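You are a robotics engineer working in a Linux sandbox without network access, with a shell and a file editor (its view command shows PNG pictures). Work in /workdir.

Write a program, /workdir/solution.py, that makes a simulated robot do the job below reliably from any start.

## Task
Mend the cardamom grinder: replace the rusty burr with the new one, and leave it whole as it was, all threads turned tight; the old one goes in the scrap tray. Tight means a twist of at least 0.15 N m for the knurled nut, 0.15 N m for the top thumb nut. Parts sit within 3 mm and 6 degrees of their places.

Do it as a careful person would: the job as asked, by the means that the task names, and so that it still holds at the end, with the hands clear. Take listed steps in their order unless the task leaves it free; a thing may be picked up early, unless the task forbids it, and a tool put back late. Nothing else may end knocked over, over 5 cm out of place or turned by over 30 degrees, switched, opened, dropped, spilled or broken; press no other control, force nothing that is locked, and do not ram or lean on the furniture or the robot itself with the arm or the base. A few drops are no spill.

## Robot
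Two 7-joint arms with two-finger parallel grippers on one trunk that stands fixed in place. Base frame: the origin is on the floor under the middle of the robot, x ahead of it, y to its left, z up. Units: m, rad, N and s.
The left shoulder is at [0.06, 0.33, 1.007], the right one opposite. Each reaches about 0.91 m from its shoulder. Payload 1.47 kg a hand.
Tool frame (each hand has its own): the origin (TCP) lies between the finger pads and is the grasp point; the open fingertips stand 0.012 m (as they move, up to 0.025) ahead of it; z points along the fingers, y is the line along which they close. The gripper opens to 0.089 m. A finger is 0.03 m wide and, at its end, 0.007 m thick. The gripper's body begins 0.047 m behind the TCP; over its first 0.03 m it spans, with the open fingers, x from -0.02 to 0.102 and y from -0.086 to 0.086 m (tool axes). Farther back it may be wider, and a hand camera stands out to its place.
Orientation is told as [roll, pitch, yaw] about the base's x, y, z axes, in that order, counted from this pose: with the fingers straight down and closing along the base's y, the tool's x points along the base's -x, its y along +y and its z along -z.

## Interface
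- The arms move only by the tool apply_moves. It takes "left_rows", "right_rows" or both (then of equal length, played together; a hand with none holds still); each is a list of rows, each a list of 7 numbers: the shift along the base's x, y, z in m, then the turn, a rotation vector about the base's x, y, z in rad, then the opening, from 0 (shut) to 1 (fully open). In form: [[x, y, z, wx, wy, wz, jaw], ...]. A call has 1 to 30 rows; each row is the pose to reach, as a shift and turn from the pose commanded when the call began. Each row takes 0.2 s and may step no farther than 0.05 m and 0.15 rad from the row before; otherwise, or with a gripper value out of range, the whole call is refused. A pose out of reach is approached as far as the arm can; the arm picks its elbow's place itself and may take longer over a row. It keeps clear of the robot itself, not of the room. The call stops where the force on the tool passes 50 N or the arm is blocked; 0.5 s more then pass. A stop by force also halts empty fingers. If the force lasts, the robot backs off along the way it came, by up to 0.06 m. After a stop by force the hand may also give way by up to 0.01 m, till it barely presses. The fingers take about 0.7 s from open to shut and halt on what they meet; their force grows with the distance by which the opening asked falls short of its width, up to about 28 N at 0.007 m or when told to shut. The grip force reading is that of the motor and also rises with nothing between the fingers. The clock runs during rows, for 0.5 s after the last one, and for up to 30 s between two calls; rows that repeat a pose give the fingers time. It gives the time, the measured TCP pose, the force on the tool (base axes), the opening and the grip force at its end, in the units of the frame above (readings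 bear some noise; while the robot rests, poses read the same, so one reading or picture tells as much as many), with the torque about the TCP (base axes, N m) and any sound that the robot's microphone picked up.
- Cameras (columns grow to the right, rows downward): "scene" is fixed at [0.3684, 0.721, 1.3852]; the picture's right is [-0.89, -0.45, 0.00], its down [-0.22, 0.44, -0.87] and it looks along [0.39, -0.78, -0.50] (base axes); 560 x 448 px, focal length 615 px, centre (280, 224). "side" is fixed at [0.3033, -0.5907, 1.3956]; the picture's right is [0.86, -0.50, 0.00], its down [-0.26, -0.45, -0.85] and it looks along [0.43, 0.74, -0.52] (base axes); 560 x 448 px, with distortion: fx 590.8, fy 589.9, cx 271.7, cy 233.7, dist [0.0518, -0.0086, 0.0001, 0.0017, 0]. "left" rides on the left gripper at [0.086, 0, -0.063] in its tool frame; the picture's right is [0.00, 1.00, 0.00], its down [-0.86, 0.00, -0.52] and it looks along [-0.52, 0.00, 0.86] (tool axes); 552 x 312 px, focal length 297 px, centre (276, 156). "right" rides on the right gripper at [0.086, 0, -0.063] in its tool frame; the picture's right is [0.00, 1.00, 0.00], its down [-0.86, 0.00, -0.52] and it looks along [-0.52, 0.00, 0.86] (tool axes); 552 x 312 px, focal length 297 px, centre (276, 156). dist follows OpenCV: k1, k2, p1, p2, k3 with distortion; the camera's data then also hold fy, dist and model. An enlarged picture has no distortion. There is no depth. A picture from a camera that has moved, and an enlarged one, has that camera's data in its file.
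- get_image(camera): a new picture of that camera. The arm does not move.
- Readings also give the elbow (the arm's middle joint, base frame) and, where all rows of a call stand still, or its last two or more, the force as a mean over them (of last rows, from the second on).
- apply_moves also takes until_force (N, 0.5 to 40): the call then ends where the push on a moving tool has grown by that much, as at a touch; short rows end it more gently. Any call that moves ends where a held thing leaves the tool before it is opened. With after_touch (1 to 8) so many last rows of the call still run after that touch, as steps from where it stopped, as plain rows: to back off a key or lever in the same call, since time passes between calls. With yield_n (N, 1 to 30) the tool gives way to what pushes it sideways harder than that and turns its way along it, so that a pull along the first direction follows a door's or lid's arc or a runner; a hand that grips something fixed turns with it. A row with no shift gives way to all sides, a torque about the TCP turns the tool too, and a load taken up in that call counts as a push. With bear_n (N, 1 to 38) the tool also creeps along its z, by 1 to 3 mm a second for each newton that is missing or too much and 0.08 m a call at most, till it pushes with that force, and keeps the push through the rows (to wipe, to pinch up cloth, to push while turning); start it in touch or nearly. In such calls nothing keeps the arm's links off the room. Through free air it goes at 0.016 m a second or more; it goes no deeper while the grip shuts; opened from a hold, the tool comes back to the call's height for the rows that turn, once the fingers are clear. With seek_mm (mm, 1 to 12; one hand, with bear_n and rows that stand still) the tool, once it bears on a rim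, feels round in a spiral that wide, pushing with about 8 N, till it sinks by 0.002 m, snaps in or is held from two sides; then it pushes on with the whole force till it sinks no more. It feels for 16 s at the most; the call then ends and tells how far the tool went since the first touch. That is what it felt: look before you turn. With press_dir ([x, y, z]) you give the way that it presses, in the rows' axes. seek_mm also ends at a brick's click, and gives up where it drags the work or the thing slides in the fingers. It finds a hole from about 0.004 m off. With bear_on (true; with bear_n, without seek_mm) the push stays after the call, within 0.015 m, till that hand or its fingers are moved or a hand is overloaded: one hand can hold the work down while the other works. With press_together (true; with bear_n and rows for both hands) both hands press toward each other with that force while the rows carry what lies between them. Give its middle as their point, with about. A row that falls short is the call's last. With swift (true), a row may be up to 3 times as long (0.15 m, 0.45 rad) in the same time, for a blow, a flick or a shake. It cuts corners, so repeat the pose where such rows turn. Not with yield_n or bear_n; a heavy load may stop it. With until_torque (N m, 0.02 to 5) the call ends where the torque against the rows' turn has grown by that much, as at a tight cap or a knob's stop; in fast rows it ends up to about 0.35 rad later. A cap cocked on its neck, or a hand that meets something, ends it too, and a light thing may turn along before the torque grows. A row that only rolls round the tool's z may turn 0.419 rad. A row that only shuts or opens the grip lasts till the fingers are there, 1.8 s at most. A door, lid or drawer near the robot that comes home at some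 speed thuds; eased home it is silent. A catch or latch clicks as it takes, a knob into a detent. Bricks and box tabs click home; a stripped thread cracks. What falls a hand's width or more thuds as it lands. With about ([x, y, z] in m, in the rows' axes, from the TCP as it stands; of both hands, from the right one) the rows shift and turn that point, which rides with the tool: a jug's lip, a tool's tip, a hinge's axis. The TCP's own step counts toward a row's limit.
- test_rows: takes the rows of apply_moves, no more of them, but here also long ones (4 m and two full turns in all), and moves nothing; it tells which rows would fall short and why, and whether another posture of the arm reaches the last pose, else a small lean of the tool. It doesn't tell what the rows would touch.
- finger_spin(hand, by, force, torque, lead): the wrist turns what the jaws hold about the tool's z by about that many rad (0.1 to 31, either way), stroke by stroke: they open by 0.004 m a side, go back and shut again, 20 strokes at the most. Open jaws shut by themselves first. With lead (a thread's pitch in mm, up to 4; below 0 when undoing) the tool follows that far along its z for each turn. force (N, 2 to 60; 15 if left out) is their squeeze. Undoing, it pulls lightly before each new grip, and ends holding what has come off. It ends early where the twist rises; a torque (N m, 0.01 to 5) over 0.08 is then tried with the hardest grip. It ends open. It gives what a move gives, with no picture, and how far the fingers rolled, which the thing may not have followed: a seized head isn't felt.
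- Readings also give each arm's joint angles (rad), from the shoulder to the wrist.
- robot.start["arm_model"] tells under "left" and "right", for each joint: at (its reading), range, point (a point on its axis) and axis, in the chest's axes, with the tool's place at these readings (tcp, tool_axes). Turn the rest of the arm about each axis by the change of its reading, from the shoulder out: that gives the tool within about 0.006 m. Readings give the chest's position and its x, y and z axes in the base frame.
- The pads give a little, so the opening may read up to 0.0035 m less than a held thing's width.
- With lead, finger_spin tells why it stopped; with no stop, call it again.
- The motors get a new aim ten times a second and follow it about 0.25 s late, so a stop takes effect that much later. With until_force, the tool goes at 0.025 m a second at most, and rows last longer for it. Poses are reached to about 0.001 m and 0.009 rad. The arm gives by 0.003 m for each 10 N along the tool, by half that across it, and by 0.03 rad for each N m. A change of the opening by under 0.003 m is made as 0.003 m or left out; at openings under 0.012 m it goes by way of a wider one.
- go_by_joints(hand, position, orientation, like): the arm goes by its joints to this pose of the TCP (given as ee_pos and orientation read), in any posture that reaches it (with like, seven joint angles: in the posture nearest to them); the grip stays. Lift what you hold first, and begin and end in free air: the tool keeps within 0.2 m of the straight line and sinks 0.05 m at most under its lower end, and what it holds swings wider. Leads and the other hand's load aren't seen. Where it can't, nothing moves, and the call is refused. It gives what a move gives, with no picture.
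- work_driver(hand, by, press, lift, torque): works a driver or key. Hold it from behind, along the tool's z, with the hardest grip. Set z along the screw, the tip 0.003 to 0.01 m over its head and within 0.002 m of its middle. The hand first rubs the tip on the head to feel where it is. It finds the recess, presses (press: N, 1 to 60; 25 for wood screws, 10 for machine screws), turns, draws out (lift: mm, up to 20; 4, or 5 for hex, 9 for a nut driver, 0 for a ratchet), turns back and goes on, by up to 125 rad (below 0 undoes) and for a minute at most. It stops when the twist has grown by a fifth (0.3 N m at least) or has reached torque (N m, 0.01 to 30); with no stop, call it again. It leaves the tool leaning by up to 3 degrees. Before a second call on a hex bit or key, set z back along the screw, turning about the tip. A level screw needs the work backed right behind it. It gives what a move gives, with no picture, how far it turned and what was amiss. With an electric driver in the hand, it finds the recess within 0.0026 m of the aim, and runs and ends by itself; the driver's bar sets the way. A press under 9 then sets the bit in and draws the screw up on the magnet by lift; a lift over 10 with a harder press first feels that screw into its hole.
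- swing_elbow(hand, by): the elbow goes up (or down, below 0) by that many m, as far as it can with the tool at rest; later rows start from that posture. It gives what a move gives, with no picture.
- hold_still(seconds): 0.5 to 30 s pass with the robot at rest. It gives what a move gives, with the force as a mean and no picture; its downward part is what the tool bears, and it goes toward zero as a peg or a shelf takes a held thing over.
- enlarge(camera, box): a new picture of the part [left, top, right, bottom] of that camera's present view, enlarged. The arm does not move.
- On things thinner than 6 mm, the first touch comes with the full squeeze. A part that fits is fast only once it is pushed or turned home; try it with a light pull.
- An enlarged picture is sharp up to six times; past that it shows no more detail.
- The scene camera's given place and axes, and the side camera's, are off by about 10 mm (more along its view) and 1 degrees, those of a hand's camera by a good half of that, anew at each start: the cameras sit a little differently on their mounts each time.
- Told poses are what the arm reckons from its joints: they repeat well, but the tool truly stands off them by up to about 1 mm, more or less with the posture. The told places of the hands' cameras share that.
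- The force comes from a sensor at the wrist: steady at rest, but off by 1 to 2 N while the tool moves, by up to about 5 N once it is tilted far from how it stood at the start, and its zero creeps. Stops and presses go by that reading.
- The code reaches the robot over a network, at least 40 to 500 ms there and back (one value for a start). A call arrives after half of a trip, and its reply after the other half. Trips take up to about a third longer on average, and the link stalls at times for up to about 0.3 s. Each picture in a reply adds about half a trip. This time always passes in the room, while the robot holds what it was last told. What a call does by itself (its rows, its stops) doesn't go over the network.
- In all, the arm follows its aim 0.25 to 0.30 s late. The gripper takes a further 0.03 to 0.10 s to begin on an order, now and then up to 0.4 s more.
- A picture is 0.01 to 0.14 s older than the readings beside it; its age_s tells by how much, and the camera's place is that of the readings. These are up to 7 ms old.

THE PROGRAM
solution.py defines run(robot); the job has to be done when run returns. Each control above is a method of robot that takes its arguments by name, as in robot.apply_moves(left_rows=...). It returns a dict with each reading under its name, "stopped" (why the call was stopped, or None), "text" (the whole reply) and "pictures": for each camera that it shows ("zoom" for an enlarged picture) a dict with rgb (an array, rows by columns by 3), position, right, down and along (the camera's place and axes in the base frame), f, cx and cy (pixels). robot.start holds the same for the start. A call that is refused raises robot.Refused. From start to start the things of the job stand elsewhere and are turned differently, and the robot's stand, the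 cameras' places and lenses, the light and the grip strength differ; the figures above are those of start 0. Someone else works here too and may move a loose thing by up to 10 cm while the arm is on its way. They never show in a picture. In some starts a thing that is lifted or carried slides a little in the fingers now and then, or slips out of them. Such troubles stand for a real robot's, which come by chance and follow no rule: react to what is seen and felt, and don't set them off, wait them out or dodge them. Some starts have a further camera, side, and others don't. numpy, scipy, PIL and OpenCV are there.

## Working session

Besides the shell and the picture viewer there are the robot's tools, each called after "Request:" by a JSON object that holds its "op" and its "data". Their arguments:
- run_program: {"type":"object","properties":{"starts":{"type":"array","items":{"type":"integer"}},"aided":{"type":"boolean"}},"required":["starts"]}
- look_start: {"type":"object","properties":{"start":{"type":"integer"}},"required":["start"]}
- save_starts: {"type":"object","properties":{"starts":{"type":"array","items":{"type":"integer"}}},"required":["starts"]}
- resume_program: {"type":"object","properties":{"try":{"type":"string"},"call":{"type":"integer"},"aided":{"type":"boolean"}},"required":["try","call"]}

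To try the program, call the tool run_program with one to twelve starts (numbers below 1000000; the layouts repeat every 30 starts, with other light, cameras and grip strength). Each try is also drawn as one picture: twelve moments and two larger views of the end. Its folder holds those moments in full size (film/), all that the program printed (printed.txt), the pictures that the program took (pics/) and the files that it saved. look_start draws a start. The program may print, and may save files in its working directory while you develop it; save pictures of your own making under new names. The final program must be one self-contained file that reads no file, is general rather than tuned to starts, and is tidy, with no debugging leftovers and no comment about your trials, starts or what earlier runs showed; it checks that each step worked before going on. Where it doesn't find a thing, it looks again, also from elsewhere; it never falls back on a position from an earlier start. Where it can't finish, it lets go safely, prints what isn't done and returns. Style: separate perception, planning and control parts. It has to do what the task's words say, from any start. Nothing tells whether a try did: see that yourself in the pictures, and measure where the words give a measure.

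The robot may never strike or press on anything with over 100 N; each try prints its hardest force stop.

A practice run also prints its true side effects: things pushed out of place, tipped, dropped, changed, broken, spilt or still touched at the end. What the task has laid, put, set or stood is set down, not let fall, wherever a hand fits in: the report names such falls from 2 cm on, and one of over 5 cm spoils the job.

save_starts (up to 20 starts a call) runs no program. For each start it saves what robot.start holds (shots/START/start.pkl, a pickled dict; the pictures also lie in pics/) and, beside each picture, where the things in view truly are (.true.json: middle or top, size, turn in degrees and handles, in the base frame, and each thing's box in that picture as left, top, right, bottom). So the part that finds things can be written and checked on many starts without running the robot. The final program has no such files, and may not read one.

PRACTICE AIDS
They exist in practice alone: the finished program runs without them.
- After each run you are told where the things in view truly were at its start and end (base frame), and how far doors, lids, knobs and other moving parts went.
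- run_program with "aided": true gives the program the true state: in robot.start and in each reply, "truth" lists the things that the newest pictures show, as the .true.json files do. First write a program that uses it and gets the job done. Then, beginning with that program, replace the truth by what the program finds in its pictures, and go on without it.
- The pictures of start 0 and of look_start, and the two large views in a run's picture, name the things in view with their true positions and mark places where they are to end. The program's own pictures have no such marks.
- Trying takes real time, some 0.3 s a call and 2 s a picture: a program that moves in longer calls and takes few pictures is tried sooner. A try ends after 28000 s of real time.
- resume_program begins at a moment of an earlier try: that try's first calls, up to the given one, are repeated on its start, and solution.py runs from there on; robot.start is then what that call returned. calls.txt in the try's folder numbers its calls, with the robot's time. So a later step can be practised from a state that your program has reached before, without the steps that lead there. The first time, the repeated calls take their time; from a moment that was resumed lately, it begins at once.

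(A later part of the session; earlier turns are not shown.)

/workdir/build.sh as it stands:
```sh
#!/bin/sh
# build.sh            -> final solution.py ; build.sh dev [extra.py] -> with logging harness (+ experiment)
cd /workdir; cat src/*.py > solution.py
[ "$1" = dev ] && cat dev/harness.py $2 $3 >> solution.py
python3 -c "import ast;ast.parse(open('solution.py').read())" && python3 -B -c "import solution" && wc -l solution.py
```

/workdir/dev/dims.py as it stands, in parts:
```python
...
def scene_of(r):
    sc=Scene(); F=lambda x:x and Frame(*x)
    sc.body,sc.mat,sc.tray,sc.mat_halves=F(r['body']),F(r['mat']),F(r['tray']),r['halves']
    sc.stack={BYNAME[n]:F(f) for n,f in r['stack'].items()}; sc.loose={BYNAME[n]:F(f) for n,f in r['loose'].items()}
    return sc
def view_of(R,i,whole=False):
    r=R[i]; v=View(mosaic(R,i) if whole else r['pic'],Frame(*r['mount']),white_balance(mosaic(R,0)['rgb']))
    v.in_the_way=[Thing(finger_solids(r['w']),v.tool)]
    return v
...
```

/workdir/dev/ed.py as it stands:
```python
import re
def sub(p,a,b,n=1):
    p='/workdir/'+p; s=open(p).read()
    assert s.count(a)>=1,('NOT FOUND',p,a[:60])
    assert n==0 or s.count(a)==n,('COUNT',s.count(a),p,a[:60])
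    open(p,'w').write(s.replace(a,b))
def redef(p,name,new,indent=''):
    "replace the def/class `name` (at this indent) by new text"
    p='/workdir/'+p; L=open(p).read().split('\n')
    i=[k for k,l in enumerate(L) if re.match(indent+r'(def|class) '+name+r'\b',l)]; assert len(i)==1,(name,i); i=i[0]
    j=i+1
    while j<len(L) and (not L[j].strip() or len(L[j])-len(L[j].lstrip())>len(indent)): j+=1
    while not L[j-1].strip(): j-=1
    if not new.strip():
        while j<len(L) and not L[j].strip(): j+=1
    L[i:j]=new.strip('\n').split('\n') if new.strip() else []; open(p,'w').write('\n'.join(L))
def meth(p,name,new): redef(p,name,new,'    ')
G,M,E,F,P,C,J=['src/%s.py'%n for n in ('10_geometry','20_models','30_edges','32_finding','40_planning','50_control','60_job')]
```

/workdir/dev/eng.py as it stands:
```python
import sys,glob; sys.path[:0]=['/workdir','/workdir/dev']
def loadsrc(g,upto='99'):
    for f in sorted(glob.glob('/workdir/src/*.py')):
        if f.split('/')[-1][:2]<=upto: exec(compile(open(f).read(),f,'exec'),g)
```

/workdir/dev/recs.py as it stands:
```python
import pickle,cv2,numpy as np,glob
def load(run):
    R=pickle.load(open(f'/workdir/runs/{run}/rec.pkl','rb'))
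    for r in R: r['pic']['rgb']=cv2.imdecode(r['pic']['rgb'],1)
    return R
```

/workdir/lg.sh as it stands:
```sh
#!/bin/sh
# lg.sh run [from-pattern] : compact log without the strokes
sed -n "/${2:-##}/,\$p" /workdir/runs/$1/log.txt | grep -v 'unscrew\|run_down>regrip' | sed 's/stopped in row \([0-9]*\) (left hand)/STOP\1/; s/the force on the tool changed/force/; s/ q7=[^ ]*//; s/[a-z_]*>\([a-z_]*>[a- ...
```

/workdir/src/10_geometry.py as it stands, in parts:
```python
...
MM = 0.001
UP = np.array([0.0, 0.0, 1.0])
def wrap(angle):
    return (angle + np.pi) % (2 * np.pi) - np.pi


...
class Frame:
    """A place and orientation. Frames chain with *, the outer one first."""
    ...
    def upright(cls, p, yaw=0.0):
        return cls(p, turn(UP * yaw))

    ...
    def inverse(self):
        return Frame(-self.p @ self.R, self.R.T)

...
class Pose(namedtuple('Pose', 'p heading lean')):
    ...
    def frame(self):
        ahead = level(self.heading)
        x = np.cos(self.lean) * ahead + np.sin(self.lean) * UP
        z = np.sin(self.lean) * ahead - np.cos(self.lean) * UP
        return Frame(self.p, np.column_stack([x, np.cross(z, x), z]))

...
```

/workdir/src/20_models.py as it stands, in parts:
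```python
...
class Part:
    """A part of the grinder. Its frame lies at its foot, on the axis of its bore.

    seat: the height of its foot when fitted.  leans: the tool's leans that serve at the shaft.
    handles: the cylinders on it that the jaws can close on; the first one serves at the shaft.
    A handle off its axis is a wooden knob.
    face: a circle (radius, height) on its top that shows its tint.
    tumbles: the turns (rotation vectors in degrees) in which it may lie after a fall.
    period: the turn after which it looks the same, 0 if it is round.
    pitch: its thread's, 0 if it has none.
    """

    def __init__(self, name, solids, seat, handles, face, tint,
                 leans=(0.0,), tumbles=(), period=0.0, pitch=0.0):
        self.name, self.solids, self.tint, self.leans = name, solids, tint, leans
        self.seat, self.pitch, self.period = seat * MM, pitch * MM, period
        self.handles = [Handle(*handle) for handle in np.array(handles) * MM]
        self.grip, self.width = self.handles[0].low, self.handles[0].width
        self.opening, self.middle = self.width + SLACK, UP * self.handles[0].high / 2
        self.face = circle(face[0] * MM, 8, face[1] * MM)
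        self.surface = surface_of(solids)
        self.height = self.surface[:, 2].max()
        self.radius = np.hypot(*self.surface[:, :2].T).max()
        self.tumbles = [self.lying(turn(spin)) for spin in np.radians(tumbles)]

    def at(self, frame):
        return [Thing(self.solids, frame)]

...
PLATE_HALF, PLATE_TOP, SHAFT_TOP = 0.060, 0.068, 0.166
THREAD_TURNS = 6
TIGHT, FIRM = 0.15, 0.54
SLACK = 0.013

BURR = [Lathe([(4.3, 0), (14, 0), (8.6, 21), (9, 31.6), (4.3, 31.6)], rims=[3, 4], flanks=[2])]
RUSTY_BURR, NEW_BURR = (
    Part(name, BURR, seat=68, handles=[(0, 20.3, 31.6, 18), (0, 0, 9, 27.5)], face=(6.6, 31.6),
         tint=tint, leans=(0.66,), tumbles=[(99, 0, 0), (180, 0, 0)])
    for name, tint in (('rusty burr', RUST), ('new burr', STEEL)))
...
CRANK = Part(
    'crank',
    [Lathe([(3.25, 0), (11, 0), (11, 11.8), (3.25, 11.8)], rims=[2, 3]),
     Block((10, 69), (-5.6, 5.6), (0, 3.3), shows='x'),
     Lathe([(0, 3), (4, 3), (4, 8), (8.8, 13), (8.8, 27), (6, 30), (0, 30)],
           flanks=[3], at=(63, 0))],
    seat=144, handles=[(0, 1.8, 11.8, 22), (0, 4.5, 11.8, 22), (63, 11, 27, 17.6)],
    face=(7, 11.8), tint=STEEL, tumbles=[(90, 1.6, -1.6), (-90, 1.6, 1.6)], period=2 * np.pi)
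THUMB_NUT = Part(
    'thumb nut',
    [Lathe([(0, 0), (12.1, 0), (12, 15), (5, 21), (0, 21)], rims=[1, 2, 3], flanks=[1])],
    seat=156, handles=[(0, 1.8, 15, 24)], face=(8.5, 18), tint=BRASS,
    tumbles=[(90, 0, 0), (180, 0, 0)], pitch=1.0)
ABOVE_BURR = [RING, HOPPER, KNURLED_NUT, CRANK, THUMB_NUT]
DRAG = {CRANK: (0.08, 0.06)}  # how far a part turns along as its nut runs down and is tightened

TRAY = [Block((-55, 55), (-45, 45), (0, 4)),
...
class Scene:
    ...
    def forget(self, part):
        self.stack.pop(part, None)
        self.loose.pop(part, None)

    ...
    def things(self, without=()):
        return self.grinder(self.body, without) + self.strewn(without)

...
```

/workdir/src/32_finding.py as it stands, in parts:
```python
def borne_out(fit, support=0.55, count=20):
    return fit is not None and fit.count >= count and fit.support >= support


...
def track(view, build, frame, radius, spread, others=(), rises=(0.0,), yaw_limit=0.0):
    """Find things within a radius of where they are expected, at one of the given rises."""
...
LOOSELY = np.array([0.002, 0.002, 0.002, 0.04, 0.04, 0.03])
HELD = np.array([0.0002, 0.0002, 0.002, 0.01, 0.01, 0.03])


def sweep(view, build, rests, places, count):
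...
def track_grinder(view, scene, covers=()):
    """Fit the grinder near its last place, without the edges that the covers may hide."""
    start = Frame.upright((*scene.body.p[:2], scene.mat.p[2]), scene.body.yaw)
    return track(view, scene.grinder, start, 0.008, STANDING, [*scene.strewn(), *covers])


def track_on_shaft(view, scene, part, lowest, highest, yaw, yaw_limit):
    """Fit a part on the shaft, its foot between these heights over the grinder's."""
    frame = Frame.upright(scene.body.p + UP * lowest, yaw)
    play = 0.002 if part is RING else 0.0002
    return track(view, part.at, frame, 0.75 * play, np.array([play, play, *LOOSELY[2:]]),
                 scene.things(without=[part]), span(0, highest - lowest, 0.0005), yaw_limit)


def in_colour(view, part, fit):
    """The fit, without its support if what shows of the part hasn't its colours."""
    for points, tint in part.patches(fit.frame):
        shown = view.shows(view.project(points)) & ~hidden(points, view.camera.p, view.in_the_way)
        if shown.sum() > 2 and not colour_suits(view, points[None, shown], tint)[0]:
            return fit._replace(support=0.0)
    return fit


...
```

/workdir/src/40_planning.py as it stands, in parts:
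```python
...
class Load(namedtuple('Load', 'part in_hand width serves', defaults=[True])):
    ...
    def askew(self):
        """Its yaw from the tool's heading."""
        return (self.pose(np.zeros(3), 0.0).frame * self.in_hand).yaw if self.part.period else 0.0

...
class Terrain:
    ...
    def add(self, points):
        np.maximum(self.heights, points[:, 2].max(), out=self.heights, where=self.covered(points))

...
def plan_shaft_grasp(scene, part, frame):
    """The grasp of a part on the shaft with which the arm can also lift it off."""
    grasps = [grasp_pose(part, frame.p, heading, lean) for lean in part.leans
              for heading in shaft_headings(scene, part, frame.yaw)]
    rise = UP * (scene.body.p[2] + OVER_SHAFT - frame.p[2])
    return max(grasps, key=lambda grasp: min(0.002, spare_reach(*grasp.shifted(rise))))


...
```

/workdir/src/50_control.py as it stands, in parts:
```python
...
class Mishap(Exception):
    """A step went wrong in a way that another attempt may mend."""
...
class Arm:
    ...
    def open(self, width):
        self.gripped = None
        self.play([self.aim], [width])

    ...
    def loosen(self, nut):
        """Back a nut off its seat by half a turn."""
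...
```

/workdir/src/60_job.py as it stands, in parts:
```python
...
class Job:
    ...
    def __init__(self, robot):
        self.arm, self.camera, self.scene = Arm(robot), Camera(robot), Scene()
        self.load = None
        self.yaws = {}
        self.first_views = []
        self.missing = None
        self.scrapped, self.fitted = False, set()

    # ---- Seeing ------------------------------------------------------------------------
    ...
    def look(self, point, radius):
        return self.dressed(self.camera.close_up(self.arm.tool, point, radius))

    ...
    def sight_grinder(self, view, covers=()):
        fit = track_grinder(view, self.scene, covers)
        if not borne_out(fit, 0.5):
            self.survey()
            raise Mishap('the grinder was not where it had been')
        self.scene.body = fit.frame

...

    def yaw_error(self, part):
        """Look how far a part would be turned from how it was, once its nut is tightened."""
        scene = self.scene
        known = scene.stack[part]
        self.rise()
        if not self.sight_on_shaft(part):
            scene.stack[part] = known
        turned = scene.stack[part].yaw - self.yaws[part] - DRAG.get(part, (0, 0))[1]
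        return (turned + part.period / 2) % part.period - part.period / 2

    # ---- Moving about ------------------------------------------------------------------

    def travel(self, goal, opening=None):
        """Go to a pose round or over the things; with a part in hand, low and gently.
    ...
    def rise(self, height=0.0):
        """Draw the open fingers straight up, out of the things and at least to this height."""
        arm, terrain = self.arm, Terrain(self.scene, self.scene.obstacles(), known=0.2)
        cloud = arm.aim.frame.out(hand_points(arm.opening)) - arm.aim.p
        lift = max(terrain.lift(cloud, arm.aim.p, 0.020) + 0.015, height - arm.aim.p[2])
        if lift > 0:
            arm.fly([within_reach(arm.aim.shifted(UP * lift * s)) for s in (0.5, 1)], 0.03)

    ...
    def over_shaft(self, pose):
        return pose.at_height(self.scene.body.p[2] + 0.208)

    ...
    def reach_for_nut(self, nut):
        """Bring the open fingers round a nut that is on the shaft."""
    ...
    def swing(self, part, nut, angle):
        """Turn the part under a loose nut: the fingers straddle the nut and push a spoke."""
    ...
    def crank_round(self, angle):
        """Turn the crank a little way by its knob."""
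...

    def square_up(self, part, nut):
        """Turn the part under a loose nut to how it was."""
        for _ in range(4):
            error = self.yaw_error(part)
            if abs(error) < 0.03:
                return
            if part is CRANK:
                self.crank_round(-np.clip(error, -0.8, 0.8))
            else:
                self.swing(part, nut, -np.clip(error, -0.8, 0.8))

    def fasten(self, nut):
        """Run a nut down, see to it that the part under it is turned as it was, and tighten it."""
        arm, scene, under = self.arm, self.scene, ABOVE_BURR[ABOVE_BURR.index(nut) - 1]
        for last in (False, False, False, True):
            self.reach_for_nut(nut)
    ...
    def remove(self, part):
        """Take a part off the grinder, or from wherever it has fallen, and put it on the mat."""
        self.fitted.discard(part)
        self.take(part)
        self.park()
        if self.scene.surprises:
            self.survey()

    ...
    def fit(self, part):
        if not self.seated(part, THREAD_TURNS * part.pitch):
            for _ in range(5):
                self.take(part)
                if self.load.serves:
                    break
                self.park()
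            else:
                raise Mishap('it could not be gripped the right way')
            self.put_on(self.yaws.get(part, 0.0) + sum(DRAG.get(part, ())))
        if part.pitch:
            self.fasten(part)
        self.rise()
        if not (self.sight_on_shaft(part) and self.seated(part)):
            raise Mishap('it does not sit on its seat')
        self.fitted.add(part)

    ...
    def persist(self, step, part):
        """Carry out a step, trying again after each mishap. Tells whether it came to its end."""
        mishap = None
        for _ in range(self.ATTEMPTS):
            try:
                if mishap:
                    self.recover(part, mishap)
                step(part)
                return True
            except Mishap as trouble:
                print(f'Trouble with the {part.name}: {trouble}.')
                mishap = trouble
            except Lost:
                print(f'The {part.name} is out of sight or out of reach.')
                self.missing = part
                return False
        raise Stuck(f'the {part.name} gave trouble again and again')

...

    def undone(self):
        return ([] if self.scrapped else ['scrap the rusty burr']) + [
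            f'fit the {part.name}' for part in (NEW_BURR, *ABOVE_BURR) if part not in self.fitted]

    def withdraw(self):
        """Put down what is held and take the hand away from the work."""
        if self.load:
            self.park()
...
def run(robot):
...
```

View /tmp/a.png

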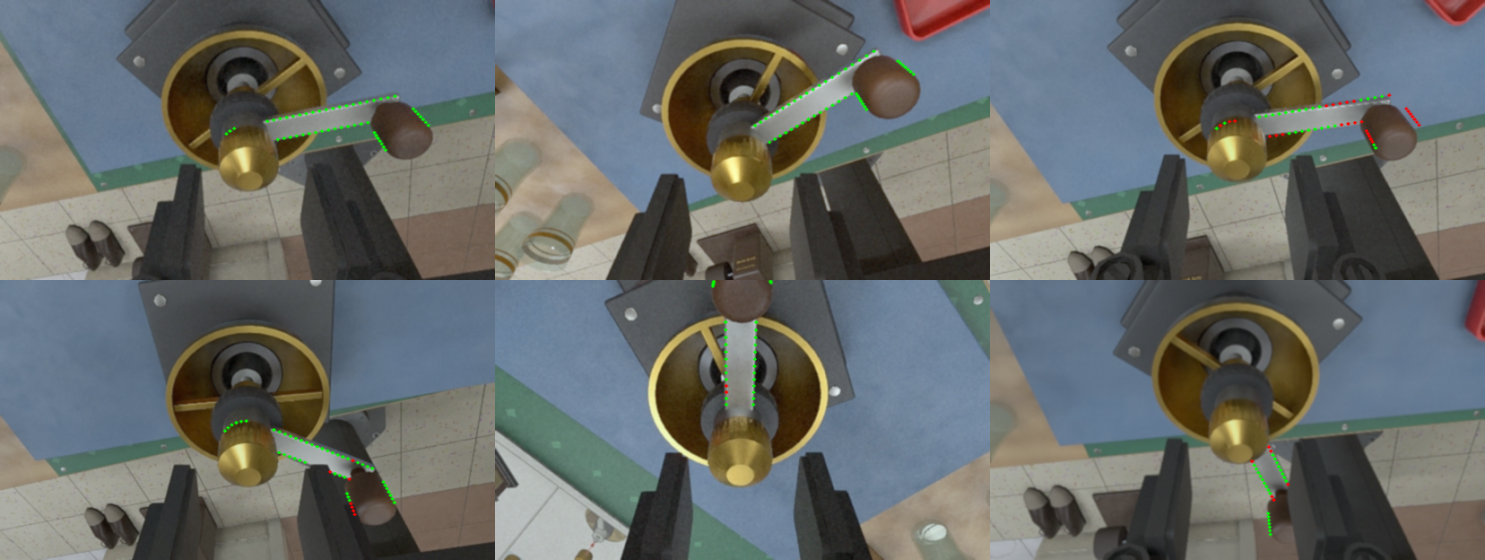

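```bash
cd /workdir/dev; cat > t_yaw2.py <<'EOF'
from dims import *
import glob,os
from multiprocessing import Pool
def one(run):
    try: R=load(os.path.basename(run))
    except Exception: return []
    S=pickle.load(open(run+'/snaps.pkl','rb')); y0=S[list(S)[0]]['yaws']; row=[]; part=CRANK
    if 'fit thumb nut' not in S: return []
    for i,r in enumerate(R):
        if r['n']>S['fit thumb nut']['n'] and THUMB_NUT.name in r['stack'] and r['tag'].endswith('sight_on_shaft'):
            sc=scene_of(r); v=view_of(R,i); sc.body=track_grinder(v,sc).frame; st=sc.stack[part]
            T=r['T']; t=T['grinder crank']; b=T['cardamom grinder body']; te=(t['yaw']-b['yaw']+30+180)%360-180
            err=lambda f: np.degrees(wrap(f.frame.yaw-sc.body.yaw-y0[part.name]))-te
            f=track_on_shaft(v,sc,part,part.seat-.002,part.seat+.004,sc.body.yaw+st.yaw,.3); o=[err(f),f.support,(f.frame.p[2]-sc.body.p[2]-part.seat)*1e3]
            for dz in (0,-.0005,-.001):
                fr=sc.body*Frame.upright(UP*(part.seat+dz),st.yaw)
                f=track(v,part.at,fr,0,np.array([.0002,.0002,.0003,.003,.003,.05]),sc.things([part]),yaw_limit=.4); o+=[err(f),f.support]
            row.append([int(run.split('start')[1]),'yaw_error' in r['tag']]+o)
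    return row
A=np.array(sum(Pool(2).map(one,sorted(glob.glob('/workdir/runs/02[567]*')+glob.glob('/workdir/runs/030*'))),[]),float)
np.set_printoptions(precision=1); print(A[A[:,1]==1]); print(A.mean(0)); print(A.std(0)); print(A.min(0)); print(A.max(0))
EOF
python3 t_yaw2.py
```

```text
multiprocessing.pool.RemoteTraceback: 
"""
Traceback (most recent call last):
  File "/workdir/dev/t_yaw2.py", line 7, in one
    S=pickle.load(open(run+'/snaps.pkl','rb')); y0=S[list(S)[0]]['yaws']; row=[]; part=CRANK
                                                     ~~~~~~~^^^
IndexError: list index out of range
"""

The above exception was the direct cause of the following exception:

Traceback (most recent call last):
  File "/workdir/dev/t_yaw2.py", line 20, in <module>
    A=np.array(sum(Pool(2).map(one,sorted(glob.glob('/workdir/runs/02[567]*')+glob.glob('/workdir/runs/030*'))),[]),float)
                   ~~~~~~~~~~~^^^^^^^^^^^^^^^^^^^^^^^^^^^^^^^^^^^^^^^^^^^^^^^^^^^^^^^^^^^^^^^^^^^^^^^^^^^^^^^^^
IndexError: list index out of range
```

```bash
cd /workdir/dev; sed -i "s/; y0=S\[list(S)\[0\]\]\['yaws'\]; row=\[\]; part=CRANK/; y0=S and S[list(S)[0]]['yaws']; row=[]; part=CRANK/" t_yaw2.py; python3 t_yaw2.py 2>&1 | tail -32
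```

```text
[[  0.    1.    0.3   0.9  -1.9   0.2   0.9   0.2   0.9   0.2   0.9]
 [  0.    1.    0.8   0.9  -1.8   0.5   1.    0.5   1.    0.4   0.9]
 [  0.    1.    1.2   0.9  -1.8   1.1   0.9   1.1   1.    1.    0.9]
 [  0.    1.    0.2   0.9  -2.2   0.3   1.    0.2   1.    0.2   0.9]
 [  5.    1.    0.3   0.9  -0.8   0.9   0.9   0.9   0.8   0.9   0.8]
 [  5.    1.    0.9   0.9  -0.3   0.7   0.9   0.7   0.8   0.7   0.7]
 [  5.    1.    0.7   0.9   0.1   1.    0.8   1.    0.8   1.    0.8]
 [  5.    1.    1.    1.    0.1   1.2   0.9   1.2   0.9   1.2   0.9]
 [100.    1.    1.6   0.9  -1.1   1.5   0.9   1.5   0.9   1.4   0.9]
 [101.    1.    1.    0.8  -0.8   0.9   1.    0.9   1.    0.9   1. ]
 [ 31.    1.    1.2   0.9  -1.4   1.    1.    1.    1.    1.    0.9]
 [102.    1.    0.9   1.   -1.    0.9   1.    0.9   1.    0.9   1. ]
 [103.    1.    0.6   1.   -0.2   0.4   1.    0.4   1.    0.4   0.9]
 [104.    1.    2.6   0.7  -0.    1.9   0.9   1.9   0.9   1.9   0.9]
 [105.    1.   -1.2   0.9  -0.8  -0.5   0.9  -0.5   1.   -0.5   0.9]
 [106.    1.    0.7   0.8  -1.4   0.2   0.9   0.2   0.9   0.2   0.9]
 [106.    1.   -0.3   0.9  -0.3  -0.6   1.   -0.6   0.9  -0.6   0.8]
 [106.    1.   -0.5   1.    0.3  -0.8   1.   -0.8   1.   -0.8   0.9]
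 [106.    1.    0.    0.9  -0.2  -0.2   0.9  -0.2   0.9  -0.2   0.9]
 [108.    1.    1.3   0.8  -1.2   0.7   0.9   0.7   0.9   0.6   0.9]
 [109.    1.    1.5   0.8  -1.3   1.5   0.9   1.5   0.9   1.5   0.9]
 [110.    1.    1.    1.   -0.9   0.9   1.    0.9   1.    0.9   1. ]
 [111.    1.    0.2   0.7  -1.4  -0.6   0.9  -0.6   0.9  -0.6   0.8]
 [112.    1.   -0.5   0.9  -0.5  -0.2   0.8  -0.2   0.8  -0.2   0.7]
 [119.    1.    0.5   0.7  -1.7  -0.1   0.9  -0.    0.8  -0.1   0.8]
 [120.    1.    1.4   0.8  -1.9   1.2   0.9   1.2   0.9   1.2   0.9]
 [123.    1.    1.4   0.9  -0.4   1.    0.9   1.    0.9   1.    0.9]
 [124.    1.    0.2   0.8  -0.7  -0.2   0.9  -0.2   0.9  -0.2   0.9]]
[83.4  0.6  1.2  0.8 -0.3  0.5  0.9  0.4  0.9  0.3  0.9]
[45.4  0.5  1.4  0.1  1.3  0.7  0.1  0.7  0.1  0.7  0.1]
[ 0.   0.  -1.2  0.5 -2.2 -0.9  0.6 -1.1  0.7 -1.7  0.7]
[124.    1.    5.1   1.    3.8   1.9   1.    1.9   1.    1.9   1. ]
```

```bash
cd /workdir; cat > /tmp/e1.py <<'EOF'
import sys; sys.path.insert(0,'/workdir/dev')
from ed import *
sub(F,"HELD = np.array([0.0002, 0.0002, 0.002, 0.01, 0.01, 0.03])\n","HELD = np.array([0.0002, 0.0002, 0.002, 0.01, 0.01, 0.03])\nCLAMPED = np.array([0.0002, 0.0002, 0.0003, 0.003, 0.003, 0.05])\n")
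sub(F,"def in_colour(view, part, fit):",'''def track_clamped(view, scene, part):
    """Fit a part that its nut keeps level on its seat, so that it can only have turned."""
    frame = scene.body * Frame.upright(UP * part.seat, scene.stack[part].yaw)
    near, anyhow = (track(view, part.at, frame, 0.0, CLAMPED, scene.things([part]), yaw_limit=limit)
                    for limit in (0.4, np.pi))
    return near if borne_out(near, 0.75) else max(near, anyhow, key=evidence)


def in_colour(view, part, fit):''')
meth(J,'sight_on_shaft','''
    def look_down_shaft(self, part, expected):
        """A view from over the grinder, with the hand turned to suit a part expected there."""
        scene = self.scene
        grasp = plan_shaft_grasp(scene, part, scene.body * expected)
        self.travel(self.over_shaft(grasp), part.opening)
        view = self.look(scene.body.p + UP * max(part.seat, 0.09), 0.062)
        self.sight_grinder(view, [] if part in scene.stack else part.at(scene.body * expected))
        return view

    def sight_on_shaft(self, part):
        """Look at a part from over the shaft; note and tell whether it is on it."""
        scene = self.scene
        expected = scene.stack.get(part, Frame.upright(UP * part.seat, self.yaws.get(part, 0.0)))
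        view = self.look_down_shaft(part, expected)
        fit = track_on_shaft(view, scene, part, expected.p[2] - 0.002, expected.p[2] + 0.002,
                             scene.body.yaw + expected.yaw, 0.4)
        if not borne_out(fit, 0.75):
            anywhere = track_on_shaft(view, scene, part, part.seat - 0.002, SHAFT_TOP,
                                      scene.body.yaw, np.pi)
            fit = max(fit, anywhere, key=evidence)
        there = borne_out(fit, 0.55 if part in scene.stack else 0.72)
        scene.forget(part)
        if there:
            scene.stack[part] = frame = scene.body.inverse() * fit.frame
            if part.solids is BURR and frame.p[2] < part.seat + 0.008:
                frame.p[2] = part.seat  # seen from straight above, its height hardly shows
        return there
''')
meth(J,'yaw_error','''
    def yaw_error(self, part):
        """Look how far a part under its nut is turned from how it was."""
        scene = self.scene
        self.rise()
        fit = track_clamped(self.look_down_shaft(part, scene.stack[part]), scene, part)
        if borne_out(fit):
            scene.stack[part] = Frame.upright(UP * part.seat, fit.frame.yaw - scene.body.yaw)
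        turned = scene.stack[part].yaw - self.yaws[part]
        return (turned + part.period / 2) % part.period - part.period / 2
''')
meth(J,'square_up','''
    def square_up(self, part, nut):
        """Loosen a nut and turn the part under it to how it was, but for the drag to come."""
        self.reach_for_nut(nut)
        self.arm.loosen(nut)
        self.scene.stack[nut] = Frame(UP * (nut.seat + nut.pitch / 2))
        for _ in range(4):
            error = self.yaw_error(part) - part.drag[1]
            if abs(error) < 0.03:
                return
            if part is CRANK:
                self.crank_round(-np.clip(error, -0.8, 0.8))
            else:
                self.swing(part, nut, -np.clip(error, -0.8, 0.8))
''')
meth(J,'fasten','''
    def run_down(self, nut):
        self.reach_for_nut(nut)
        self.arm.run_down(nut, (self.scene.stack[nut].p[2] - nut.seat) / nut.pitch - 0.2)
        self.arm.open(nut.opening)
        self.scene.stack[nut] = Frame(UP * nut.seat)

    def tighten(self, nut):
        self.reach_for_nut(nut)
        twist = self.arm.tighten(nut)
        self.arm.open(nut.opening)
        if twist < TIGHT:
            raise Mishap(f'it bore a twist of only {twist:.2f} N m')
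        print(f'The {nut.name} is tight: {twist:.2f} N m.')

    def fasten(self, nut):
        """Run a nut down and tighten it, and see that the part under it is turned as it was."""
        under = ABOVE_BURR[ABOVE_BURR.index(nut) - 1]
        for last in (False, False, False, True):
            self.run_down(nut)
            if abs(self.yaw_error(under) - under.drag[1]) < 0.06 or last:
                self.tighten(nut)
                if abs(self.yaw_error(under)) < SQUARE:
                    return
            if not last:
                self.square_up(under, nut)
        self.askew.add(under)
''')
sub(J,"sum(DRAG.get(part, ()))","sum(part.drag)")
sub(J,"        self.scrapped, self.fitted = False, set()\n","        self.scrapped, self.fitted, self.askew = False, set(), set()\n")
meth(J,'undone','''
    def undone(self):
        unfitted = [part for part in (NEW_BURR, *ABOVE_BURR) if part not in self.fitted]
        return (['scrap the rusty burr'] * (not self.scrapped)
                + [f'fit the {part.name}' for part in unfitted]
                + [f'turn the {part.name} as it was' for part in self.askew])
''')
sub(J,"        self.fitted.discard(part)\n","        self.fitted.discard(part)\n        self.askew.discard(part)\n")
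sub(M,"DRAG = {CRANK: (0.08, 0.06)}  # how far a part turns along as its nut runs down and is tightened\n","")
sub(M,"    pitch: its thread's, 0 if it has none.\n","    pitch: its thread's, 0 if it has none.\n    drag: how far it turns along as the nut over it runs down, and as that is tightened.\n")
sub(M,"leans=(0.0,), tumbles=(), period=0.0, pitch=0.0):","leans=(0.0,), tumbles=(), period=0.0, pitch=0.0, drag=(0.0, 0.0)):")
sub(M,"self.seat, self.pitch, self.period = seat * MM, pitch * MM, period","self.seat, self.pitch, self.period, self.drag = seat * MM, pitch * MM, period, drag")
sub(M,"(-90, 1.6, 1.6)], period=2 * np.pi)","(-90, 1.6, 1.6)], period=2 * np.pi,\n    drag=(0.08, 0.065))")
sub(M,"TIGHT, FIRM = 0.15, 0.54\n","TIGHT, FIRM = 0.15, 0.54\nSQUARE = np.radians(5)\n")
EOF
python3 /tmp/e1.py; cat > dev/x_yaw.py <<'EOF'

# ---- practice only: fit hopper and crank askew; now and then pass the first yaw check regardless
_inj = {}
_put_on = Job.put_on
def _put_on2(j, yaw):
    rng = _inj.setdefault('rng', np.random.default_rng(int(j.arm.robot.start['pictures']['left']['rgb'].sum())))
    p = j.load.part; off = rng.choice([-1, 1]) * rng.choice([.13, .2, .4, .9]) * bool(p.period)
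    if p.period: _inj[p] = abs(off) < .21 and rng.random() < .7; print('The INJ', p.name, off, 'blind' * bool(_inj[p]))
    return _put_on(j, yaw + off)
Job.put_on = _put_on2
_ye = Job.yaw_error
def _ye2(j, part):
    e = _ye(j, part); print(f'The yaw of {part.name} {np.degrees(e):.1f}')
    return part.drag[1] if _inj.pop(part, 0) else e
Job.yaw_error = _ye2
EOF
./build.sh dev dev/x_yaw.py;  awk 'length>100{print FILENAME":"FNR": "$0}' src/*.py
```

```text
2315 solution.py
```

Request:
{"op": "run_program", "data": {"starts": [126,127,128,129,130,131], "aided": true}}

```text
start 126: the program ran to its end; ended at 851 s after 403 calls; force stops 0; side effects: none; picture: runs/032_start126/film.png
truly, at the start (base frame, m): cardamom grinder body middle [0.688, 0.207, 0.82], turned -58.0 degrees; new burr middle [0.608, 0.08, 0.752], turned -18.0 degrees; grinding ring middle [0.688, 0.207, 0.816], turned -58.0 degrees; grinder hopper middle [0.688, 0.207, 0.842], turned -58.0 degrees; grinder crank middle [0.689, 0.176, 0.896], turned -88.0 degrees; knurled nut middle [0.688, 0.207, 0.876], turned -58.0 degrees; top thumb nut middle [0.688, 0.207, 0.903], turned -58.0 degrees; rusty burr middle [0.688, 0.207, 0.82], turned -58.0 degrees; scrap top [0.698, 0.039, 0.741], turned -91.0 degrees; small tea glass middle [0.56, 0.64, 0.764], turned -90.0 degrees; dry tag middle [0.56, -0.268, 0.767], turned 0.0 degrees; small tea glass middle [0.56, 0.555, 0.764], turned -90.0 degrees; clean tag middle [0.56, -0.308, 0.767], turned 0.0 degrees
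truly, at the end (base frame, m): cardamom grinder body middle [0.688, 0.206, 0.82], turned -58.0 degrees; new burr middle [0.688, 0.206, 0.82], turned -10.0 degrees; grinding ring middle [0.689, 0.206, 0.816], turned -57.0 degrees; grinder hopper middle [0.688, 0.206, 0.842], turned -58.0 degrees; grinder crank middle [0.688, 0.176, 0.896], turned -90.0 degrees; knurled nut middle [0.688, 0.206, 0.876], turned 129.0 degrees; top thumb nut middle [0.688, 0.206, 0.903], turned 91.0 degrees; rusty burr middle [0.698, 0.038, 0.756], turned -65.0 degrees; scrap top [0.698, 0.039, 0.741], turned -91.0 degrees; clean tag middle [0.56, -0.308, 0.767], turned 0.0 degrees; dry tag middle [0.56, -0.268, 0.767], turned 0.0 degrees; tag block middle [0.56, -0.288, 0.735], turned -90.0 degrees
The yaw of crank -1.0
The grinder is mended.
t =850.7

start 127: the program ran to its end; ended at 844 s after 405 calls; force stops 0; side effects: none; picture: runs/032_start127/film.png
truly, at the start (base frame, m): cardamom grinder body middle [0.63, 0.177, 0.82], turned -79.0 degrees; new burr middle [0.58, -0.014, 0.752], turned -38.0 degrees; grinding ring middle [0.63, 0.177, 0.816], turned -79.0 degrees; grinder hopper middle [0.63, 0.177, 0.842], turned -79.0 degrees; grinder crank middle [0.62, 0.149, 0.896], turned -109.0 degrees; knurled nut middle [0.63, 0.177, 0.876], turned -79.0 degrees; top thumb nut middle [0.63, 0.177, 0.903], turned -79.0 degrees; rusty burr middle [0.63, 0.177, 0.82], turned -79.0 degrees; scrap top [0.711, 0.005, 0.741], turned 139.0 degrees
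truly, at the end (base frame, m): cardamom grinder body middle [0.63, 0.176, 0.82], turned -80.0 degrees; new burr middle [0.63, 0.176, 0.82], turned -37.0 degrees; grinding ring middle [0.63, 0.176, 0.816], turned -81.0 degrees; grinder hopper middle [0.629, 0.176, 0.842], turned -81.0 degrees; grinder crank middle [0.619, 0.148, 0.896], turned -111.0 degrees; knurled nut middle [0.63, 0.176, 0.876], turned 84.0 degrees; top thumb nut middle [0.63, 0.176, 0.903], turned 74.0 degrees; rusty burr middle [0.711, 0.006, 0.756], turned -84.0 degrees; scrap top [0.711, 0.004, 0.741], turned 139.0 degrees; clean tag middle [0.56, -0.408, 0.767], turned 0.0 degrees; dry tag middle [0.56, -0.368, 0.767], turned 0.0 degrees; tag block middle [0.56, -0.388, 0.735], turned -90.0 degrees
The yaw of crank -0.0
The grinder is mended.
t =843.4

start 128: the program ran to its end; ended at 948 s after 440 calls; force stops 0; side effects: none; picture: runs/032_start128/film.png
truly, at the start (base frame, m): cardamom grinder body middle [0.694, 0.139, 0.82], turned -56.0 degrees; new burr middle [0.622, -0.139, 0.752], turned 96.0 degrees; grinding ring middle [0.694, 0.139, 0.816], turned -56.0 degrees; grinder hopper middle [0.694, 0.139, 0.842], turned -56.0 degrees; grinder crank middle [0.696, 0.109, 0.896], turned -86.0 degrees; knurled nut middle [0.694, 0.139, 0.876], turned -56.0 degrees; top thumb nut middle [0.694, 0.139, 0.903], turned -56.0 degrees; rusty burr middle [0.694, 0.139, 0.82], turned -56.0 degrees; scrap top [0.755, -0.13, 0.741], turned -90.0 degrees
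truly, at the end (base frame, m): cardamom grinder body middle [0.696, 0.139, 0.82], turned -56.0 degrees; new burr middle [0.696, 0.139, 0.82], turned 96.0 degrees; grinding ring middle [0.696, 0.139, 0.816], turned -58.0 degrees; grinder hopper middle [0.696, 0.139, 0.842], turned -57.0 degrees; grinder crank middle [0.697, 0.108, 0.896], turned -86.0 degrees; knurled nut middle [0.696, 0.139, 0.876], turned 124.0 degrees; top thumb nut middle [0.696, 0.139, 0.903], turned 95.0 degrees; rusty burr middle [0.755, -0.127, 0.756], turned -75.0 degrees; scrap top [0.755, -0.13, 0.741], turned -90.0 degrees; dry tag middle [0.61, -0.418, 0.767], turned 0.0 degrees; clean tag middle [0.61, -0.458, 0.767], turned 0.0 degrees
The yaw of crank -0.8
The grinder is mended.
t =947.4

start 129: the program ran to its end; ended at 943 s after 442 calls; force stops 0; side effects: none; picture: runs/032_start129/film.png
truly, at the start (base frame, m): cardamom grinder body middle [0.706, 0.201, 0.82], turned -95.0 degrees; new burr middle [0.59, 0.11, 0.752], turned -128.0 degrees; grinding ring middle [0.706, 0.201, 0.816], turned -95.0 degrees; grinder hopper middle [0.706, 0.201, 0.842], turned -95.0 degrees; grinder crank middle [0.688, 0.176, 0.896], turned -125.0 degrees; knurled nut middle [0.706, 0.201, 0.876], turned -95.0 degrees; top thumb nut middle [0.706, 0.201, 0.903], turned -95.0 degrees; rusty burr middle [0.706, 0.201, 0.82], turned -95.0 degrees; scrap top [0.687, 0.008, 0.741], turned 23.0 degrees; small tea glass middle [0.56, 0.455, 0.764], turned -90.0 degrees
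truly, at the end (base frame, m): cardamom grinder body middle [0.707, 0.201, 0.82], turned -96.0 degrees; new burr middle [0.707, 0.2, 0.82], turned -123.0 degrees; grinding ring middle [0.707, 0.2, 0.816], turned -90.0 degrees; grinder hopper middle [0.707, 0.201, 0.842], turned -96.0 degrees; grinder crank middle [0.689, 0.177, 0.896], turned -127.0 degrees; knurled nut middle [0.707, 0.201, 0.876], turned 85.0 degrees; top thumb nut middle [0.707, 0.201, 0.903], turned 54.0 degrees; rusty burr middle [0.688, 0.008, 0.756], turned -106.0 degrees; scrap top [0.688, 0.008, 0.741], turned 23.0 degrees; clean tag middle [0.56, -0.408, 0.767], turned 0.0 degrees; dry tag middle [0.56, -0.368, 0.767], turned 0.0 degrees; tag block middle [0.56, -0.388, 0.735], turned -90.0 degrees
The yaw of crank -0.8
The grinder is mended.
t =942.6

start 130: the program ran to its end; ended at 1009 s after 523 calls; force stops 0; side effects: none; picture: runs/032_start130/film.png
truly, at the start (base frame, m): cardamom grinder body middle [0.684, 0.108, 0.82], turned -45.0 degrees; new burr middle [0.579, -0.159, 0.752], turned -147.0 degrees; grinding ring middle [0.684, 0.108, 0.816], turned -45.0 degrees; grinder hopper middle [0.684, 0.108, 0.842], turned -45.0 degrees; grinder crank middle [0.692, 0.079, 0.896], turned -75.0 degrees; knurled nut middle [0.684, 0.108, 0.876], turned -45.0 degrees; top thumb nut middle [0.684, 0.108, 0.903], turned -45.0 degrees; rusty burr middle [0.684, 0.108, 0.82], turned -45.0 degrees; scrap top [0.702, -0.11, 0.741], turned -59.0 degrees
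truly, at the end (base frame, m): cardamom grinder body middle [0.681, 0.097, 0.82], turned -54.0 degrees; new burr middle [0.681, 0.097, 0.82], turned -142.0 degrees; grinding ring middle [0.681, 0.097, 0.816], turned -52.0 degrees; grinder hopper middle [0.681, 0.097, 0.842], turned -53.0 degrees; grinder crank middle [0.685, 0.067, 0.896], turned -83.0 degrees; knurled nut middle [0.681, 0.097, 0.876], turned 113.0 degrees; top thumb nut middle [0.681, 0.097, 0.903], turned 111.0 degrees; rusty burr middle [0.702, -0.107, 0.756], turned -59.0 degrees; scrap top [0.702, -0.11, 0.741], turned -59.0 degrees; dry tag middle [0.56, -0.468, 0.767], turned 0.0 degrees; clean tag middle [0.56, -0.508, 0.767], turned 0.0 degrees; tag block middle [0.56, -0.488, 0.735], turned -90.0 degrees
The yaw of crank 1.5
The grinder is mended.
t =1008.7

start 131: the program ran to its end; ended at 1354 s after 595 calls; force stops 0; side effects: none; picture: runs/032_start131/film.png
truly, at the start (base frame, m): cardamom grinder body middle [0.7, 0.26, 0.82], turned -90.0 degrees; new burr middle [0.672, 0.111, 0.752], turned 35.0 degrees; grinding ring middle [0.7, 0.26, 0.816], turned -90.0 degrees; grinder hopper middle [0.7, 0.26, 0.842], turned -90.0 degrees; grinder crank middle [0.685, 0.233, 0.896], turned -120.0 degrees; knurled nut middle [0.7, 0.26, 0.876], turned -90.0 degrees; top thumb nut middle [0.7, 0.26, 0.903], turned -90.0 degrees; rusty burr middle [0.7, 0.26, 0.82], turned -90.0 degrees; scrap top [0.717, -0.004, 0.741], turned 11.0 degrees; small tea glass middle [0.61, 0.505, 0.764], turned -90.0 degrees; small tea glass middle [0.61, 0.59, 0.764], turned -90.0 degrees
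truly, at the end (base frame, m): cardamom grinder body middle [0.701, 0.26, 0.82], turned -91.0 degrees; new burr middle [0.701, 0.26, 0.82], turned 59.0 degrees; grinding ring middle [0.702, 0.26, 0.816], turned -90.0 degrees; grinder hopper middle [0.701, 0.259, 0.842], turned 90.0 degrees; grinder crank middle [0.686, 0.234, 0.896], turned -120.0 degrees; knurled nut middle [0.701, 0.26, 0.876], turned 28.0 degrees; top thumb nut middle [0.701, 0.26, 0.903], turned 50.0 degrees; rusty burr middle [0.718, -0.003, 0.756], turned -101.0 degrees; scrap top [0.717, -0.004, 0.741], turned 11.0 degrees; clean tag middle [0.61, -0.358, 0.767], turned 0.0 degrees; dry tag middle [0.61, -0.318, 0.767], turned 0.0 degrees; tag block middle [0.61, -0.338, 0.735], turned -90.0 degrees
The yaw of crank -0.3
The grinder is mended.
t =1353.7
```

```bash
cd /workdir; for r in runs/032_*; do echo "$r: $(grep -h '^Trouble\|^Stopped\|^The ' $r/log.txt | sed 's/The \(.*\) nut is tight/\1/; s/The yaw of \(.\)[a-z]*/\1/; s/^The //; s/ N m//; s/Trouble with the//' | tr '\n' ' ')"; done; ./lg.sh 032_start130 'fit thumb nut' 200 | grep -n 'crank_round\|loosen\|tight\|yaw of' | grep -v pic | cut -c1-200 | tail -42
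```

```text
runs/032_start126: INJ hopper -0.13  h -7.4 h -7.3 h 1.2 h 1.1 knurled: 0.59. h 1.0 INJ crank -0.4  c -19.4 c -19.2 c 2.4 c 2.7 thumb: 0.20. c -1.0 grinder is mended. 
runs/032_start127: INJ hopper 0.4  h 22.9 h 22.9 h -0.8  knurled nut: it does not take to its thread. h -0.8 knurled: 0.55. h -0.8 INJ crank 0.4  c 28.6 c 28.6 c 4.0 c 3.7 thumb: 0.23. c -0.0 grinder is mended. 
runs/032_start128:  crank: it left the fingers.  new burr: the jaws did not close on it. INJ hopper 0.4  h 23.0 h 23.0 h -0.1 h -0.1 knurled: 0.58. h -0.0 INJ crank -0.4  c -19.2 c -19.0 c 3.8 c 3.6 thumb: 0.24. c -0.8 grinder is mended. 
runs/032_start129:  hopper: it left the fingers. INJ hopper -0.2  h -14.7 h -14.7 h 1.7 h 0.6 h 0.5 knurled: 0.55. h 0.6 INJ crank -0.9  c -44.0 c -43.9 c 1.4 c 3.2 c 3.2 thumb: 0.24. c -0.8 grinder is mended. 
runs/032_start130: INJ hopper -0.4  h -22.8 h -22.8 h 1.3 h 1.4 knurled: 0.58. h 1.5 INJ crank 0.2 blind c 19.7 thumb: 0.32. c 15.6 c 16.3 c 16.6 c 16.9 c 17.5 c 17.7 c 18.3 c 5.2 c 5.2 thumb: 0.22. c 1.5 grinder is mended. 
runs/032_start131: INJ hopper -0.9  h -52.0 h -51.9 h -55.3 h -57.8  knurled nut: the fingers met something. h -66.7 h -74.8  knurled nut: the fingers met something. h -84.7 h 86.1  knurled nut: the fingers met something. h 76.8 h 65.6  knurled nut: the fingers met something. h 56.7 h 48.1  knurled nut: the fingers met something. h 37.8 h 27.9 h 19.1 h -5.8 h 1.2 h 1.2 knurled: 0.47. h 1.2 INJ crank 0.13 blind c 13.8 thumb: 0.26. c 10.2 c 10.4 c 3.5 c 3.6 thumb: 0.24. c -0.3 grinder is mended. 
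163:416 t=842.5 crank_round>open r1 p=[.7063 .0419 .9226] F=[-.5 .1 .2] Mz=.0 w=.03 b nut[.681 .097 .903]y117t0 
164:417 t=843.5 crank_round>rise r1 p=[.7055 .0412 .9507] F=[.0 -.2 -.5] Mz=-.01 w=.03 
165:418 t=844.5 crank_round>rise r1 p=[.706 .0414 .9549] F=[-.5 .0 .2] Mz=.01 w=.03 
186:The yaw of crank 17.7
195:442 t=883.0 loosen>yield_sideways r1 p=[.6807 .0976 .9204] F=[-2.5 2.0 .7] Mz=-.07 w=.0241 
196:443 t=884.0 loosen>yield_sideways r1 p=[.6806 .0976 .9204] F=[1.5 -.2 .1] Mz=-.03 w=.0241 
197:444 t=888.8 square_up>loosen r16 p=[.6817 .098 .9209] F=[4.1 .8 -.1] Mz=.01 w=.0237 ring[.681 .097 .816]y-52t0 crank[.694 .07 .896]y-66t1 b nut[.681 .097 .904]y-92t0 
198:445 t=891.2 loosen>open r1 p=[.6824 .0983 .9207] F=[-.4 -.2 -.2] Mz=.0 w=.0364 crank[.694 .07 .896]y-65t1 
208:The yaw of crank 18.3
211:451 t=901.0 crank_round>travel r3 p=[.7079 .0397 .9452] F=[-.2 -.3 -.3] Mz=.01 w=.0304 
212:452 t=902.0 crank_round>travel r1 p=[.7079 .0401 .9451] F=[-.3 -.5 -.2] Mz=.0 w=.0304 
213:453 t=903.0 crank_round>reach_down r1 p=[.7081 .0405 .9422] F=[.0 -.2 .0] Mz=.0 w=.0304 
214:454 t=903.9 crank_round>reach_down r1 p=[.7082 .0403 .941] F=[.0 -.1 -.3] Mz=.0 w=.0304 
216:456 t=907.3 crank_round>shut_on r1 p=[.7077 .0407 .9239] F=[1.1 .0 .4] Mz=-.05 w=.0172 crank[.694 .07 .896]y-64t1 
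217:457 t=909.3 square_up>crank_round r6 p=[.6925 .0356 .9238] F=[.1 .0 -.2] Mz=-.01 w=.0172 crank[.687 .067 .896]y-79t1 
218:458 t=910.5 crank_round>open r1 p=[.6925 .0356 .9238] F=[-.2 .0 -.3] Mz=.0 w=.0308 crank[.687 .067 .896]y-78t1 
219:459 t=911.6 crank_round>rise r1 p=[.6928 .0356 .9539] F=[.1 -.2 .2] Mz=-.01 w=.0308 
220:460 t=912.6 crank_round>rise r1 p=[.6926 .0353 .9517] F=[-.2 -.1 .3] Mz=.01 w=.0308 
229:The yaw of crank 5.2
250:The yaw of crank 5.2
257:485 t=951.9 tighten>open r1 p=[.6816 .0966 .9202] F=[-.1 .0 .3] Mz=.0 w=.0341 
259:487 t=956.2 tighten>tighten r2 p=[.6814 .0971 .9201] F=[.4 1.0 .4] Mz=.14 w=.0237 b nut[.681 .097 .903]y126t0 
260:488 t=957.4 tighten>tighten r2 p=[.6814 .097 .9201] F=[.2 .1 .2] Mz=.14 w=.0237 b nut[.681 .097 .903]y123t0 
261:489 t=958.6 tighten>tighten r2 p=[.6814 .097 .9201] F=[-.5 .2 .0] Mz=.16 w=.0237 b nut[.681 .097 .903]y120t0 
262:490 t=959.8 tighten>tighten r2 p=[.6814 .097 .9201] F=[-.9 -.3 .0] Mz=.2 w=.0241 crank[.686 .067 .896]y-79t0 d nut[.681 .097 .876]y114t0 b nut[.681 .097 .903]y118t0 
263:491 t=961.0 tighten>tighten r2 p=[.6815 .0968 .9201] F=[-.9 -.4 .3] Mz=.2 w=.0241 crank[.686 .067 .896]y-80t0 
264:492 t=962.2 tighten>tighten r2 p=[.6814 .0968 .9198] F=[-.6 -.8 .2] Mz=.16 w=.0241 
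265:493 t=963.5 tighten>tighten r2 p=[.6816 .0966 .9197] F=[-.6 -1.0 -.1] Mz=.14 w=.0241 b nut[.681 .097 .903]y117t0 
266:494 t=964.7 tighten>tighten r2 p=[.6815 .0964 .9198] F=[-1.4 -.3 -.3] Mz=.11 w=.0241 
267:495 t=965.9 tighten>tighten r2 p=[.6812 .097 .9197] F=[-1.3 -.2 .0] Mz=.09 w=.0237 
268:496 t=967.1 tighten>tighten r2 p=[.6813 .0965 .9197] F=[-.5 -.7 .1] Mz=.11 w=.0237 
269:497 t=968.3 tighten>tighten r2 p=[.6812 .0963 .9197] F=[.9 -2.1 .2] Mz=.12 w=.0237 
270:498 t=969.5 tighten>tighten r2 p=[.6812 .0966 .9197] F=[-.1 -.6 .3] Mz=.1 w=.0237 
271:499 t=970.7 tighten>tighten r2 p=[.6814 .0957 .9197] F=[.5 -2.3 -.1] Mz=.14 w=.0237 
272:500 t=971.9 tighten>tighten r2 p=[.6812 .0962 .9196] F=[1.4 -2.8 -.1] Mz=.2 w=.0237 crank[.686 .067 .896]y-81t0 
273:501 t=973.1 tighten>tighten r2 p=[.6812 .0968 .9198] F=[-1.1 -.1 .0] Mz=.22 w=.0237 
274:502 t=974.2 tighten>tighten r2 p=[.6813 .0964 .9198] F=[-1.0 -.7 .1] Mz=.22 w=.0237 b nut[.681 .097 .903]y116t0 
275:503 t=978.2 tighten>tighten r16 p=[.6815 .0978 .9201] F=[-.5 2.4 -.1] Mz=.21 w=.0237 opper[.681 .097 .842]y-53t0 crank[.685 .067 .896]y-82t0 d nut[.681 .097 .876]y113t0 b nut[.681 .097 .903]y113t0
277:505 t=987.4 tighten>tighten r18 p=[.6814 .0977 .9201] F=[.5 1.6 .1] Mz=.11 w=.0237 crank[.685 .067 .896]y-83t0 b nut[.681 .097 .903]y111t0 
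278:506 t=988.6 tighten>open r1 p=[.6811 .0964 .9203] F=[-.2 .0 .3] Mz=.0 w=.0364 
279:The thumb nut is tight: .22 N m.
288:The yaw of crank 1.5
```

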